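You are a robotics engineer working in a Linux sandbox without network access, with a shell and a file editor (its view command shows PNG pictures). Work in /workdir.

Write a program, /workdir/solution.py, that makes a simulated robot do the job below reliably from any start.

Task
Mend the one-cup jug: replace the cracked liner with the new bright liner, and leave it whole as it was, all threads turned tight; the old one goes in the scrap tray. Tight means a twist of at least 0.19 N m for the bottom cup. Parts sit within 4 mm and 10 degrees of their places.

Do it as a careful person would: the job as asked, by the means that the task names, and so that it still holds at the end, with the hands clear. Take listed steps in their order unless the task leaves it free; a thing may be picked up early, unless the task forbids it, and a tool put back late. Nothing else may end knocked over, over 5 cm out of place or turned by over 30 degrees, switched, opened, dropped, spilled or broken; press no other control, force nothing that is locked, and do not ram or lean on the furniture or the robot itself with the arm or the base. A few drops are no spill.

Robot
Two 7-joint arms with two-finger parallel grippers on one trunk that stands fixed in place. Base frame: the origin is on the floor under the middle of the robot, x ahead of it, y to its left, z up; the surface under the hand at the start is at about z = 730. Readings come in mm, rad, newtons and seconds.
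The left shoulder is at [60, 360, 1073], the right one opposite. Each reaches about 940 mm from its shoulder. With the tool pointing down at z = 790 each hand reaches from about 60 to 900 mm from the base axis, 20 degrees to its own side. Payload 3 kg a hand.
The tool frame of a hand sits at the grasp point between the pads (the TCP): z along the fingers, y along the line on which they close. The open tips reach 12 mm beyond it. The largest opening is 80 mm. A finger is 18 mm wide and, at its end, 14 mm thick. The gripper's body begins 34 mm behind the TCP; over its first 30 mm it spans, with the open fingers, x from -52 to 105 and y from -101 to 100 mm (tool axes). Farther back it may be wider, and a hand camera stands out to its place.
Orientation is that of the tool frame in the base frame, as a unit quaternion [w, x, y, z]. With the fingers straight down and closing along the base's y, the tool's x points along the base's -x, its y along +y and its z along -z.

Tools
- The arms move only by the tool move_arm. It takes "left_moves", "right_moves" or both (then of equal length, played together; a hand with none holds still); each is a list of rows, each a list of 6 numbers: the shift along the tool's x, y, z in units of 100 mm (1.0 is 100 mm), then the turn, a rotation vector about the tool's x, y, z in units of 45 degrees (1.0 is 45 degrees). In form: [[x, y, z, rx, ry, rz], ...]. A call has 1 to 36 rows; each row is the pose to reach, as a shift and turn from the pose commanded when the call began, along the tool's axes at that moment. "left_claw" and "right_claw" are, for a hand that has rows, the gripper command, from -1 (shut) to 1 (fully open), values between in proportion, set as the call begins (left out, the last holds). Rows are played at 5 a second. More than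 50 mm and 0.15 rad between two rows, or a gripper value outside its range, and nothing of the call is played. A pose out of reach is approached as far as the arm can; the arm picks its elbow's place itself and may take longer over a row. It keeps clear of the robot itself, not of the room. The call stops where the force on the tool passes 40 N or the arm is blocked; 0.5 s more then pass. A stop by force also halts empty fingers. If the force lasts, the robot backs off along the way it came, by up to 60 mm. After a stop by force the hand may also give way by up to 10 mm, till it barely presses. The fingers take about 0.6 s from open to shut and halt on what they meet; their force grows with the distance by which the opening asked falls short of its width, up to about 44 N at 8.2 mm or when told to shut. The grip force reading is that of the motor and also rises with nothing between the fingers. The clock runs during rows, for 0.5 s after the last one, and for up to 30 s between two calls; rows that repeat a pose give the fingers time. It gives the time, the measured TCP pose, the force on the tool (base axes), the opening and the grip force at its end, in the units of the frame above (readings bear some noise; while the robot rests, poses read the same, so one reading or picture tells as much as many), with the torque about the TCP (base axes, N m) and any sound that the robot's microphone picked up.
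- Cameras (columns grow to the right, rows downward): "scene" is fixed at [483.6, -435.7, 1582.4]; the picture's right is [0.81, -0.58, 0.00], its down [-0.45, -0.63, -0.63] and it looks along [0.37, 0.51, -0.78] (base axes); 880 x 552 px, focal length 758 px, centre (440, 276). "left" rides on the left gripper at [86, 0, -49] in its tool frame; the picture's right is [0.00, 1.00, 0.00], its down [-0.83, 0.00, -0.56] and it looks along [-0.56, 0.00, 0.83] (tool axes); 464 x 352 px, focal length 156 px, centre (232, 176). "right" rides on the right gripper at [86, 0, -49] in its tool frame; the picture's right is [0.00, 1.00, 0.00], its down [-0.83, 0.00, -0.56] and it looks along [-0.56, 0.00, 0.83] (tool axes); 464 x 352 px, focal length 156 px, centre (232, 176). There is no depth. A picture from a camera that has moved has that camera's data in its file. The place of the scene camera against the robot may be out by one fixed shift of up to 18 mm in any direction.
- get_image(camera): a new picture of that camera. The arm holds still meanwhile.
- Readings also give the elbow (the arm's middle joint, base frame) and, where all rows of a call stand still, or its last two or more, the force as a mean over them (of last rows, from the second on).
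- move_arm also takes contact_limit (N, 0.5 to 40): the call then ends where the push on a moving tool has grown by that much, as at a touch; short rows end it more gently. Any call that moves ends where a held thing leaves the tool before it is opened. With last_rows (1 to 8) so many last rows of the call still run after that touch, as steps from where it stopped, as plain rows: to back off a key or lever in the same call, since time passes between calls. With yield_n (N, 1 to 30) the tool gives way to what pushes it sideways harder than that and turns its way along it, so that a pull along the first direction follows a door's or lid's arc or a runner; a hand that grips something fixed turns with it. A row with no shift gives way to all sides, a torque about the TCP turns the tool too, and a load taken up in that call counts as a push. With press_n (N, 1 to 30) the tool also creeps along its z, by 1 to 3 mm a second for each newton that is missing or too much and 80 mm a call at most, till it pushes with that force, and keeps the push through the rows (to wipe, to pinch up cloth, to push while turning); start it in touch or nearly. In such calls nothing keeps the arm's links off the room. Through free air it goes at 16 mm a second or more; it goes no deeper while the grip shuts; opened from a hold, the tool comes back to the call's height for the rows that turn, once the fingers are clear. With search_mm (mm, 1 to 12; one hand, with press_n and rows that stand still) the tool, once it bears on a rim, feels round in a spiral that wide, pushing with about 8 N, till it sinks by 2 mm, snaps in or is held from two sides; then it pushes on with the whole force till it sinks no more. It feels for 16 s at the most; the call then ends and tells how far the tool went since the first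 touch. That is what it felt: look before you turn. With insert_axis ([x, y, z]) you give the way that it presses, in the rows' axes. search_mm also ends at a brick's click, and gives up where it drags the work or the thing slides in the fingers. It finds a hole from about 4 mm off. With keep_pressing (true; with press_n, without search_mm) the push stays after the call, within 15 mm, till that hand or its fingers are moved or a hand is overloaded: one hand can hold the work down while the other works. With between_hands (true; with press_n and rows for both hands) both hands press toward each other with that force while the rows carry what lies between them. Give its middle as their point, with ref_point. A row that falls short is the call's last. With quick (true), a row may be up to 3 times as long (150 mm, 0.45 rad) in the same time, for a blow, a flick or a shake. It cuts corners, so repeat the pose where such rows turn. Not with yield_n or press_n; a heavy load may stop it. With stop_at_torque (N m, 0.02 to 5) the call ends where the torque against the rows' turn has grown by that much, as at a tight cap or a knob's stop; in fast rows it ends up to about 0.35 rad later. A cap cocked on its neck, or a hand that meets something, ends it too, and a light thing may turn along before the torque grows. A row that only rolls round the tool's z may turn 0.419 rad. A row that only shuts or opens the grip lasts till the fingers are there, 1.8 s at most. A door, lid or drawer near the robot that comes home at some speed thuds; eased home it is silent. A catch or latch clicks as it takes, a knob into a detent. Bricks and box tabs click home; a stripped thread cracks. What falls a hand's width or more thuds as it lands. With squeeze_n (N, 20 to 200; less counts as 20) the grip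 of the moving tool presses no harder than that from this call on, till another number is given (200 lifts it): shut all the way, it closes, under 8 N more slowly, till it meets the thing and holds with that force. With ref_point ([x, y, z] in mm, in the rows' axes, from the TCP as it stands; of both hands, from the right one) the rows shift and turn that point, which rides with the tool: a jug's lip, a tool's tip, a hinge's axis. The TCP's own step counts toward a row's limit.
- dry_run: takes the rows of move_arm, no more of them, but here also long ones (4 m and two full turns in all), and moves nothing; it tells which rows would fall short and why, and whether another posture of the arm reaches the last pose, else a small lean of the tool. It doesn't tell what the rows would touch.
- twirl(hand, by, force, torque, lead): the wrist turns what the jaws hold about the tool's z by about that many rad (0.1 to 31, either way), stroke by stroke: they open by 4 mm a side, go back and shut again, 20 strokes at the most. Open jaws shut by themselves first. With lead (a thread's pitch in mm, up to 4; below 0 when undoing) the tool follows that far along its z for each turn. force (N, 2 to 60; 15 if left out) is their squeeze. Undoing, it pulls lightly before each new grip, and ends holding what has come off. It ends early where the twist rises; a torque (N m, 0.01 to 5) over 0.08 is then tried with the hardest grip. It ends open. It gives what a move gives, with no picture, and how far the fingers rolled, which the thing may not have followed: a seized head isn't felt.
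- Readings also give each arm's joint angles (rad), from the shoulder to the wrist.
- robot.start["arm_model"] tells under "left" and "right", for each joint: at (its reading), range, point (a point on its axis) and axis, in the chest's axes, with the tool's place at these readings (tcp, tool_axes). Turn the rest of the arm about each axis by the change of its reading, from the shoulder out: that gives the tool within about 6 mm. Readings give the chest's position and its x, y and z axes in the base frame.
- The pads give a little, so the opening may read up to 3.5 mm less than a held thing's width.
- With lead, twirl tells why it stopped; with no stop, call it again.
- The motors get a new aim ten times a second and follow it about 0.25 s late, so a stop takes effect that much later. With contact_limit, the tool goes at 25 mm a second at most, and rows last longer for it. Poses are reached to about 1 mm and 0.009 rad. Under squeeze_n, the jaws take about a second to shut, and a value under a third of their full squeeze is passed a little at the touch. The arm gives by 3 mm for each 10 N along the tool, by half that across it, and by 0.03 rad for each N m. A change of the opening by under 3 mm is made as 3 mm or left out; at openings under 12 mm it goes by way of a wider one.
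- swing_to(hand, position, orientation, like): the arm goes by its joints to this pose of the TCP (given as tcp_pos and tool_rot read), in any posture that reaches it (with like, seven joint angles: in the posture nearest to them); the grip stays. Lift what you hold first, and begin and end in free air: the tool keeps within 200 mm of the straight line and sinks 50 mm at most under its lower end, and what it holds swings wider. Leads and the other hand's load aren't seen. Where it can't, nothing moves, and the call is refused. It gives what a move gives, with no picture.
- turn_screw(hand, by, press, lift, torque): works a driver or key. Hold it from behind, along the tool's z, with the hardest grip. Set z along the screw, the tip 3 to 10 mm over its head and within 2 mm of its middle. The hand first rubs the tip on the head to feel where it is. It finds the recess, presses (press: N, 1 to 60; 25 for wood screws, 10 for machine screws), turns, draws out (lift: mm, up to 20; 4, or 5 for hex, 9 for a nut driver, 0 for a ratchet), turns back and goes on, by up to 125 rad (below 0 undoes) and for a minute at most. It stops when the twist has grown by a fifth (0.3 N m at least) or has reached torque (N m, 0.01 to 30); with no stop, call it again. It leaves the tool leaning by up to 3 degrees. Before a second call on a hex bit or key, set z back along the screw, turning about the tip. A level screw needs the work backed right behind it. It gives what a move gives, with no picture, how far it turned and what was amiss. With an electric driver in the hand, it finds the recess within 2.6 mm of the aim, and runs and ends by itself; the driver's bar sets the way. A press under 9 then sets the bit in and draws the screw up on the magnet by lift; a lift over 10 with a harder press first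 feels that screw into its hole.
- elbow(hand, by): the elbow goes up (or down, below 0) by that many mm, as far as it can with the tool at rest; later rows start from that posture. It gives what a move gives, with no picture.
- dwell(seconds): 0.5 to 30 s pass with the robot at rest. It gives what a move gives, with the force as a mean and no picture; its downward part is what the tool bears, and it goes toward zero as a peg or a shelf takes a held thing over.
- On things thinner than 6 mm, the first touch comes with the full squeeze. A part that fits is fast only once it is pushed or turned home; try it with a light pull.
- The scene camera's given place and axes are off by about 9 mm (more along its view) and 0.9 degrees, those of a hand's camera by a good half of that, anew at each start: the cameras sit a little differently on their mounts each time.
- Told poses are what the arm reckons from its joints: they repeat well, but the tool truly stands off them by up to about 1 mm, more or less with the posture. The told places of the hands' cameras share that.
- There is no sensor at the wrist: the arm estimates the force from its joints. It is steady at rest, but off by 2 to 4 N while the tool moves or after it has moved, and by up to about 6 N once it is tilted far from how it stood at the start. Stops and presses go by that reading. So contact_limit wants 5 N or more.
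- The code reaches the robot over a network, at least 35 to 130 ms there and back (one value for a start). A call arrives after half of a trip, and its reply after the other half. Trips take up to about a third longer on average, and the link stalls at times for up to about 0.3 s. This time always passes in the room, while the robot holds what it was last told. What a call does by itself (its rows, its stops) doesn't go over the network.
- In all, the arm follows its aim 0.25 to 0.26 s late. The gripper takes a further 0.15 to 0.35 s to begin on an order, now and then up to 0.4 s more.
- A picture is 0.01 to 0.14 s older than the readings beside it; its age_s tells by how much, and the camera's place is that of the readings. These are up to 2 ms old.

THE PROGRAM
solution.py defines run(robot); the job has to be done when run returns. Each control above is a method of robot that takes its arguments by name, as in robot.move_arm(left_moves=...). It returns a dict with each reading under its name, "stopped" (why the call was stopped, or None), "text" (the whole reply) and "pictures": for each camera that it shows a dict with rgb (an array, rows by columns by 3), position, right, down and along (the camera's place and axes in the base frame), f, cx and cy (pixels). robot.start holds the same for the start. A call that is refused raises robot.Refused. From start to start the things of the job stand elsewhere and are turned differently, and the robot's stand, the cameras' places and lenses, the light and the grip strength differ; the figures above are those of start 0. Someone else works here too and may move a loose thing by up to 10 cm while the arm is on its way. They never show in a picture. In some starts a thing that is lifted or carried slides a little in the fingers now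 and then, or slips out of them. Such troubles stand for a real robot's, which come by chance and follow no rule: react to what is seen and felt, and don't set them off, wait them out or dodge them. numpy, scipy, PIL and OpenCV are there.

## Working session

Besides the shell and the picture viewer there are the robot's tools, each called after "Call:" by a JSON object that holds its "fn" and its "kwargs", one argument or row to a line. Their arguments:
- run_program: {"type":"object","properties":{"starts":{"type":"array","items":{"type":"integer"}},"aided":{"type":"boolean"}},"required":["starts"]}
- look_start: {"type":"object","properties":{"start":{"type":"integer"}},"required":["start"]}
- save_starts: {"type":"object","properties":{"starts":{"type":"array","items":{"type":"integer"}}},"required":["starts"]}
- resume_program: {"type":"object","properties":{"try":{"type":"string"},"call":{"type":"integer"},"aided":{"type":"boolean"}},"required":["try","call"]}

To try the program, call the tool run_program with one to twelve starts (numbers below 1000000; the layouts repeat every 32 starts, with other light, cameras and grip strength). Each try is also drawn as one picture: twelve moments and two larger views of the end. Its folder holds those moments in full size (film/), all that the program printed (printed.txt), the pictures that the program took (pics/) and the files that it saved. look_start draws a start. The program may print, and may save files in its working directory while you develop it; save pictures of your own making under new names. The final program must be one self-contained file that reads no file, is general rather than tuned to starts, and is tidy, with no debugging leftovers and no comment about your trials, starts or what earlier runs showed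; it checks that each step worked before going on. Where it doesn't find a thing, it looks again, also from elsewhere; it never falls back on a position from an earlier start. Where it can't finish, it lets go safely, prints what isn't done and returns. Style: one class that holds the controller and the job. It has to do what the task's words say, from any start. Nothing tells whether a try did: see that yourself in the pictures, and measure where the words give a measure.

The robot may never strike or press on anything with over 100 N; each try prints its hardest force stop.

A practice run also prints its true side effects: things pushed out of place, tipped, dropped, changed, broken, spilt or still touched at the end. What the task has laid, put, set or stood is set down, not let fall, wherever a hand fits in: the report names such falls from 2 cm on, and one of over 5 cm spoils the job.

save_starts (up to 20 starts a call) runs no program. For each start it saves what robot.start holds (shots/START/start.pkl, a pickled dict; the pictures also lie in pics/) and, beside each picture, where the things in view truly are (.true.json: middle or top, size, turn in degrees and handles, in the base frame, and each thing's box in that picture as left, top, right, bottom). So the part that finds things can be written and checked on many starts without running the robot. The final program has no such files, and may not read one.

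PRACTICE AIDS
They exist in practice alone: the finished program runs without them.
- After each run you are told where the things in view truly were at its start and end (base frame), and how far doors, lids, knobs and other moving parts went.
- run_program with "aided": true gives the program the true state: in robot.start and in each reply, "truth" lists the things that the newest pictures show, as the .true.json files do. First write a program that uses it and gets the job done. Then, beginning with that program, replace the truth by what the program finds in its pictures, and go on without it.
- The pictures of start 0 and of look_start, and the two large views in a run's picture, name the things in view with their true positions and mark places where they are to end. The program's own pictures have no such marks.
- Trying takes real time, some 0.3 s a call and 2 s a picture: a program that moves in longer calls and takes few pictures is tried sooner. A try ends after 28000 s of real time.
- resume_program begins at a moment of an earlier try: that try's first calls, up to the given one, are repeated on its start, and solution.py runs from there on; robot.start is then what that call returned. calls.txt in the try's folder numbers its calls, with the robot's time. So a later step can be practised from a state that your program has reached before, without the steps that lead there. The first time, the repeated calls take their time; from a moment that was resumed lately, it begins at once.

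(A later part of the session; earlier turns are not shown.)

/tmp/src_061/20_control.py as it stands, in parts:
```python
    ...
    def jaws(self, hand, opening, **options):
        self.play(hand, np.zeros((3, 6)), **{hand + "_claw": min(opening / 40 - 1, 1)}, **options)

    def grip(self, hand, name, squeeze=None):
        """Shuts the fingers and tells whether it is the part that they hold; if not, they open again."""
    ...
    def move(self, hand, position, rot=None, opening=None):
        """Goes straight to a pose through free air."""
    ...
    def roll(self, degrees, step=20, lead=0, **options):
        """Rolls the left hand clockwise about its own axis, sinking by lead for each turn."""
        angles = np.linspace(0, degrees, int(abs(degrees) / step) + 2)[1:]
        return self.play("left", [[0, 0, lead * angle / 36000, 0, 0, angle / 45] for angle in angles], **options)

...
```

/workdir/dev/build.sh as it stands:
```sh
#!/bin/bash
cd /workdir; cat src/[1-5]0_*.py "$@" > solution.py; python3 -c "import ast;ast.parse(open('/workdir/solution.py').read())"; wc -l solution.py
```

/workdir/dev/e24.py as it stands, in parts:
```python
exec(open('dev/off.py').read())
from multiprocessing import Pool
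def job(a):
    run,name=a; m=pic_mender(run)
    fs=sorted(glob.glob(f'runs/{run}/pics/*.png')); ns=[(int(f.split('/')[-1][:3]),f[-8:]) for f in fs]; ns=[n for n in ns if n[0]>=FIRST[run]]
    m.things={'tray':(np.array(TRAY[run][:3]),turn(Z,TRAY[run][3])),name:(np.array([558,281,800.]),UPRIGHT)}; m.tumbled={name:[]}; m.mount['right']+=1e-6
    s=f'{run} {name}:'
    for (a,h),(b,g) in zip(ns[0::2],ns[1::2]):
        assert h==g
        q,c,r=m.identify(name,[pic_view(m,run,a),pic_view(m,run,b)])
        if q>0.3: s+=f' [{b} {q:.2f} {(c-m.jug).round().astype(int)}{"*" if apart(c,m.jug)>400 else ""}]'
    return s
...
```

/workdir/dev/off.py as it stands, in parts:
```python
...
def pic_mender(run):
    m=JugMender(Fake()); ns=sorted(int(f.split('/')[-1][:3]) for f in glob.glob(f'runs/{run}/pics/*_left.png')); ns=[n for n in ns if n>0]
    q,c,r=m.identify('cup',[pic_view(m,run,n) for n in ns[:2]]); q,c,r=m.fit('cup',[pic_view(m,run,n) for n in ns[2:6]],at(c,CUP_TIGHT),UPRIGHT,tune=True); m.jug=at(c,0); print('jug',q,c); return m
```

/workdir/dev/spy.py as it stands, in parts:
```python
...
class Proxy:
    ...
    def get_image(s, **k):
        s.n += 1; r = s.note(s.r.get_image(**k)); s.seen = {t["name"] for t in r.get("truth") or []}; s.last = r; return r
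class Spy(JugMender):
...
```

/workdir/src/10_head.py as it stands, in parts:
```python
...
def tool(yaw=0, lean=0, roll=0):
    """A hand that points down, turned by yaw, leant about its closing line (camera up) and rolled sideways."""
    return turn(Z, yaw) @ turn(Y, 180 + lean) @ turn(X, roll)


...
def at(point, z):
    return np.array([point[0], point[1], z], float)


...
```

```bash
cd /workdir && python3 - <<'E'
import cv2,numpy as np,glob
rows=[]
for run in sorted(glob.glob('runs/06[67]_*')):
    fs=sorted(glob.glob(f'{run}/pics/*_left.png'))
    im=np.hstack([cv2.imread(fs[k])[125:245,177:287] for k in (-9,-6,-1)]).copy(); cv2.putText(im,run[-3:],(4,14),0,0.5,(0,255,255)); rows.append(im)
cv2.imwrite('/tmp/in66.png',np.vstack([np.hstack(rows[i:i+4]) for i in range(0,24,4)]))
exec(open('dev/off.py').read())
ims=[]
for run in ('065_start337','065_start342','067_start363','067_start367'):
    fs=sorted(glob.glob(f'runs/{run}/pics/*.png')); names=[f.split('/')[-1] for f in fs]
    k=max(i for i,n in enumerate(names) if 'right' in n)-2   # the view in which the cap was missed
    for f in (fs[k-1],fs[k],fs[k+8]):
        im=cv2.resize(cv2.imread(f)[:260],None,fx=.7,fy=.7,interpolation=cv2.INTER_AREA); cv2.putText(im,run[-3:]+' '+f.split('/')[-1][:3],(4,14),0,0.5,(0,255,255)); ims.append(im)
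cv2.imwrite('/tmp/cap.png',np.vstack([np.hstack(ims[i:i+3]) for i in range(0,12,3)]))
E
grep -l "torque" dev/*.py; for s in 360 370 371; do tail -1 runs/067_start$s/calls.txt; done; tail -1 runs/066_start353/calls.txt
```

```text
dev/base.py
dev/e12.py
dev/e13.py
dev/e14.py
dev/e15.py
dev/e16.py
dev/e19.py
dev/final_053.py
dev/final_061.py
dev/final_065.py
dev/p1.py
276 453.2 s move_arm
302 495.7 s move_arm
338 528.8 s move_arm
312 473.1 s move_arm
```

View /tmp/in66.png

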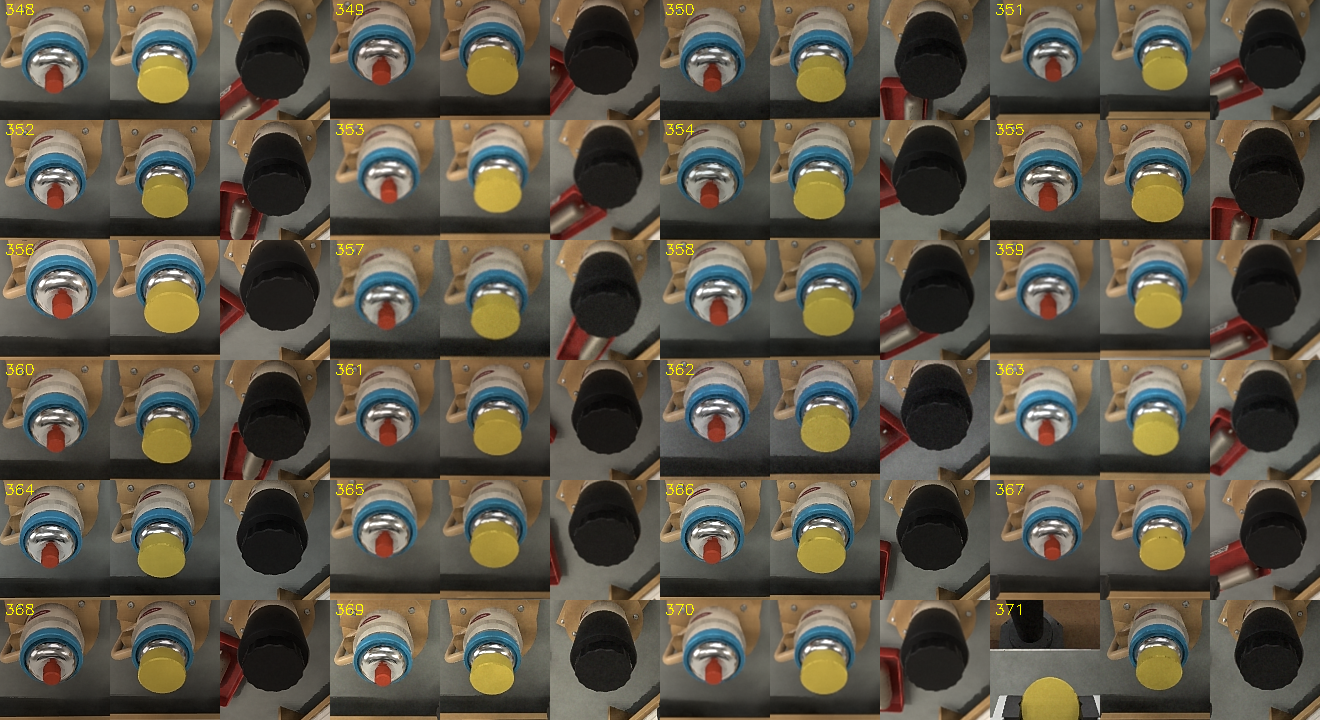

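View /tmp/cap.png

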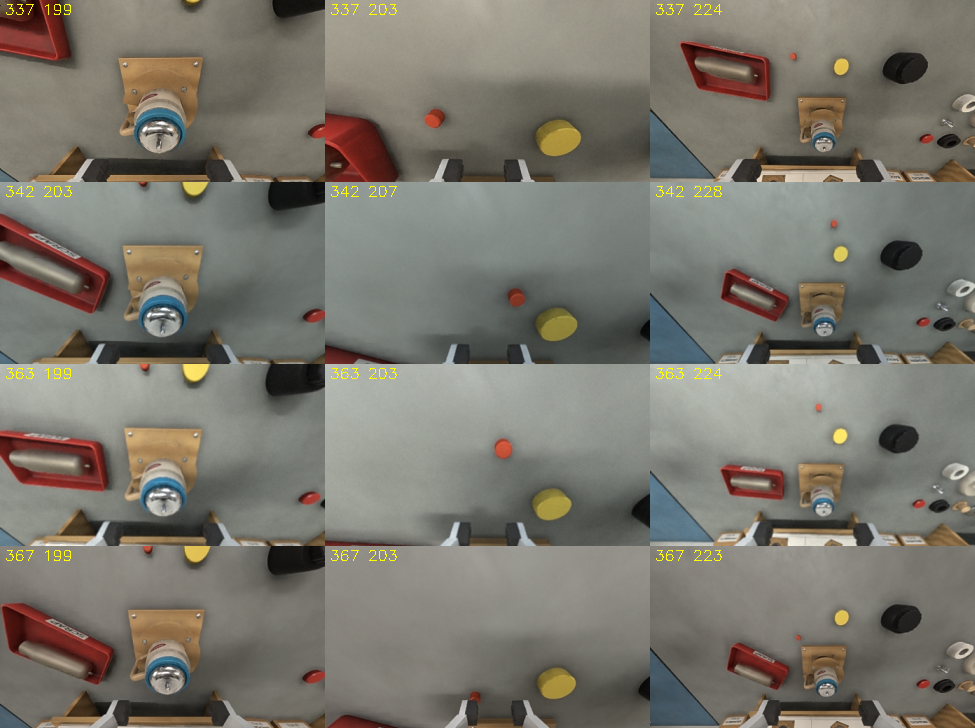

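```bash
cd /workdir && cat > dev/twist.py <<'E'
def run(robot):
    s = Spy(robot); R = s.robot
    def rel():
        R.get_image(camera="left"); t = R.truth; return t["one-cup jug"]["yaw"], t["bottom cup"]["yaw"] - t["one-cup jug"]["yaw"]
    s.move("left", np.array([680, 60, 1050.]), tool(), 80); R.get_image(camera="left")
    s.jug = at(R.truth["bottom cup"]["centre"], 0)
    s.move("left", at(s.jug, 965), tool()); print("before: jug yaw, cup against jug", rel())
    s.move("left", at(s.jug, 889.5), tool()); s.grip("left", "cup", 30)
    out = []
    for step in [20, 5] + [1.5] * 9:
        s.roll(step, 4); s.state = robot.dwell(seconds=0.5); tz = s.state["left_torque"][2]
        out.append("%.2f/%s/%s" % (tz, *rel()))
        if abs(tz) > 0.45: break
    print("twist/jug yaw/cup against jug:", " ".join(out))
    s.jaws("left", 80); s.move("left", at(s.jug, 965), tool()); print("after", rel())
E
dev/build.sh dev/spy.py dev/twist.py
python3 - <<'E'
import cv2,numpy as np,glob
fs=sorted(glob.glob('/workdir/runs/067_start371/pics/*_left.png'))[-40:-3]
ims=[]
for f in fs:
    im=cv2.resize(cv2.imread(f)[60:300,112:352],None,fx=.55,fy=.55,interpolation=cv2.INTER_AREA); cv2.putText(im,f.split('/')[-1][:3],(4,14),0,0.5,(0,255,255)); ims.append(im)
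while len(ims)%10: ims.append(ims[0]*0)
cv2.imwrite('/tmp/m.png',np.vstack([np.hstack(ims[i:i+10]) for i in range(0,len(ims),10)]))
E
```

```text
1154 solution.py
```

View /tmp/m.png

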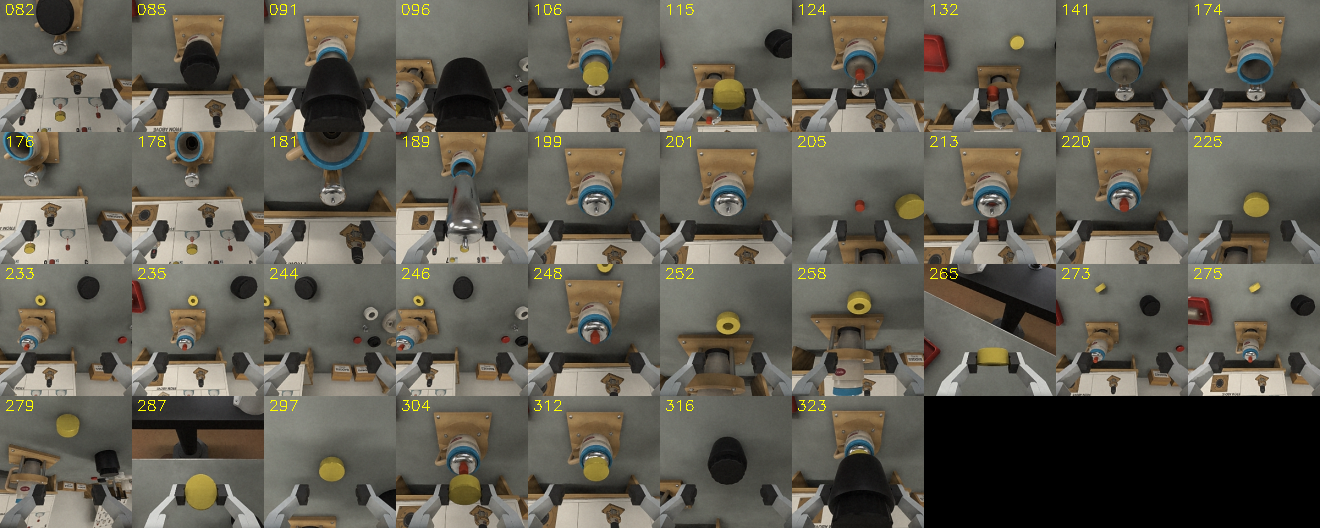

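Call:
{"fn": "resume_program", "kwargs": {
  "try": "067_start370",
  "call": 302,
  "aided": true
}}

```text
start 370: the program ran to its end; ended at 521 s after 27 calls; force stops 0; side effects: none; picture: runs/068_start370/film.png
truly, at the start (base frame, mm): one-cup jug middle [758.0, 9.0, 802.0], turned -90.0 degrees; bright liner middle [683.0, 279.0, 799.0], turned 158.0 degrees; bottom cup middle [758.0, 30.0, 885.0], turned -90.0 degrees; scrap top [736.0, -201.0, 734.0], turned -64.0 degrees; pump bellows middle [708.0, 475.0, 744.0], turned -90.0 degrees
truly, at the end (base frame, mm): one-cup jug middle [749.0, 11.0, 802.0], turned -118.0 degrees; bottom cup middle [759.0, 29.0, 885.0], turned -118.0 degrees; cracked liner middle [740.0, -199.0, 758.0], turned 26.0 degrees; scrap top [736.0, -201.0, 734.0], turned -64.0 degrees; leaflet middle [1017.0, -26.0, 973.0], turned -88.0 degrees; scrap tray middle [736.0, -201.0, 747.0], turned -64.0 degrees
before: jug yaw, cup against jug (-90.0, 0.0)
twist/jug yaw/cup against jug: -0.14/-110.0/0.0 -0.15/-115.0/0.0 -0.07/-116.0/0.0 -0.09/-118.0/0.0 0.34/-119.0/0.0 0.86/-119.0/0.0
after (-118.0, 0.0)
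```

Call:
{"fn": "resume_program", "kwargs": {
  "try": "067_start371",
  "call": 338,
  "aided": true
}}

```text
start 371: the program ran to its end; ended at 553 s after 27 calls; force stops 0; side effects: none; picture: runs/069_start371/film.png
truly, at the start (base frame, mm): one-cup jug middle [708.0, 10.0, 802.0], turned -90.0 degrees; bright liner middle [791.0, 33.0, 799.0], turned -41.0 degrees; bottom cup middle [708.0, 30.0, 885.0], turned -90.0 degrees; scrap top [585.0, -232.0, 734.0], turned -95.0 degrees; scrap tray middle [585.0, -232.0, 747.0], turned -95.0 degrees; pump bellows middle [658.0, 475.0, 744.0], turned -90.0 degrees; pump spring middle [733.0, 470.0, 743.0], turned -90.0 degrees
truly, at the end (base frame, mm): one-cup jug middle [699.0, 12.0, 802.0], turned -118.0 degrees; bottom cup middle [709.0, 30.0, 885.0], turned -115.0 degrees; cracked liner middle [589.0, -232.0, 758.0], turned -6.0 degrees; scrap top [585.0, -232.0, 734.0], turned -95.0 degrees; leaflet middle [965.0, -15.0, 973.0], turned -88.0 degrees; scrap tray middle [585.0, -232.0, 747.0], turned -95.0 degrees
before: jug yaw, cup against jug (-90.0, 3.0)
twist/jug yaw/cup against jug: -0.03/-110.0/3.0 0.05/-115.0/3.0 0.09/-116.0/3.0 0.15/-117.0/3.0 0.22/-119.0/3.0 0.85/-119.0/3.0
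after (-118.0, 3.0)
```

```bash
cd /workdir && dev/build.sh && md5sum solution.py dev/final_065.py runs/067_start371/solution.py && grep -cE "truth|open\(|pickle|imwrite|Spy|TODO|debug" solution.py; grep -E "^(import|from|class|def run)" solution.py; tail -4 solution.py; grep -h Setback runs/06[567]_*/printed.txt | sort | uniq -c; cat runs/06[567]_*/printed.txt | grep -c "The jug is mended"
```

```text
1072 solution.py
b2e753e618826224d5ff95f2e46c7dbf  solution.py
b2e753e618826224d5ff95f2e46c7dbf  dev/final_065.py
b2e753e618826224d5ff95f2e46c7dbf  runs/067_start371/solution.py
0
import collections
import contextlib
import itertools
import cv2
import numpy as np
from scipy.optimize import least_squares
from scipy.signal import fftconvolve
from scipy.spatial import ConvexHull
from scipy.spatial.transform import Rotation
class JugMender:
def run(robot):


def run(robot):
    JugMender(robot).mend()
      4 Setback: the cap is not where it was.
      1 Setback: the new liner slipped out of the fingers.
      2 Setback: the old liner slipped out of the fingers.
      1 Setback: the pad slipped out of the fingers.
36
```

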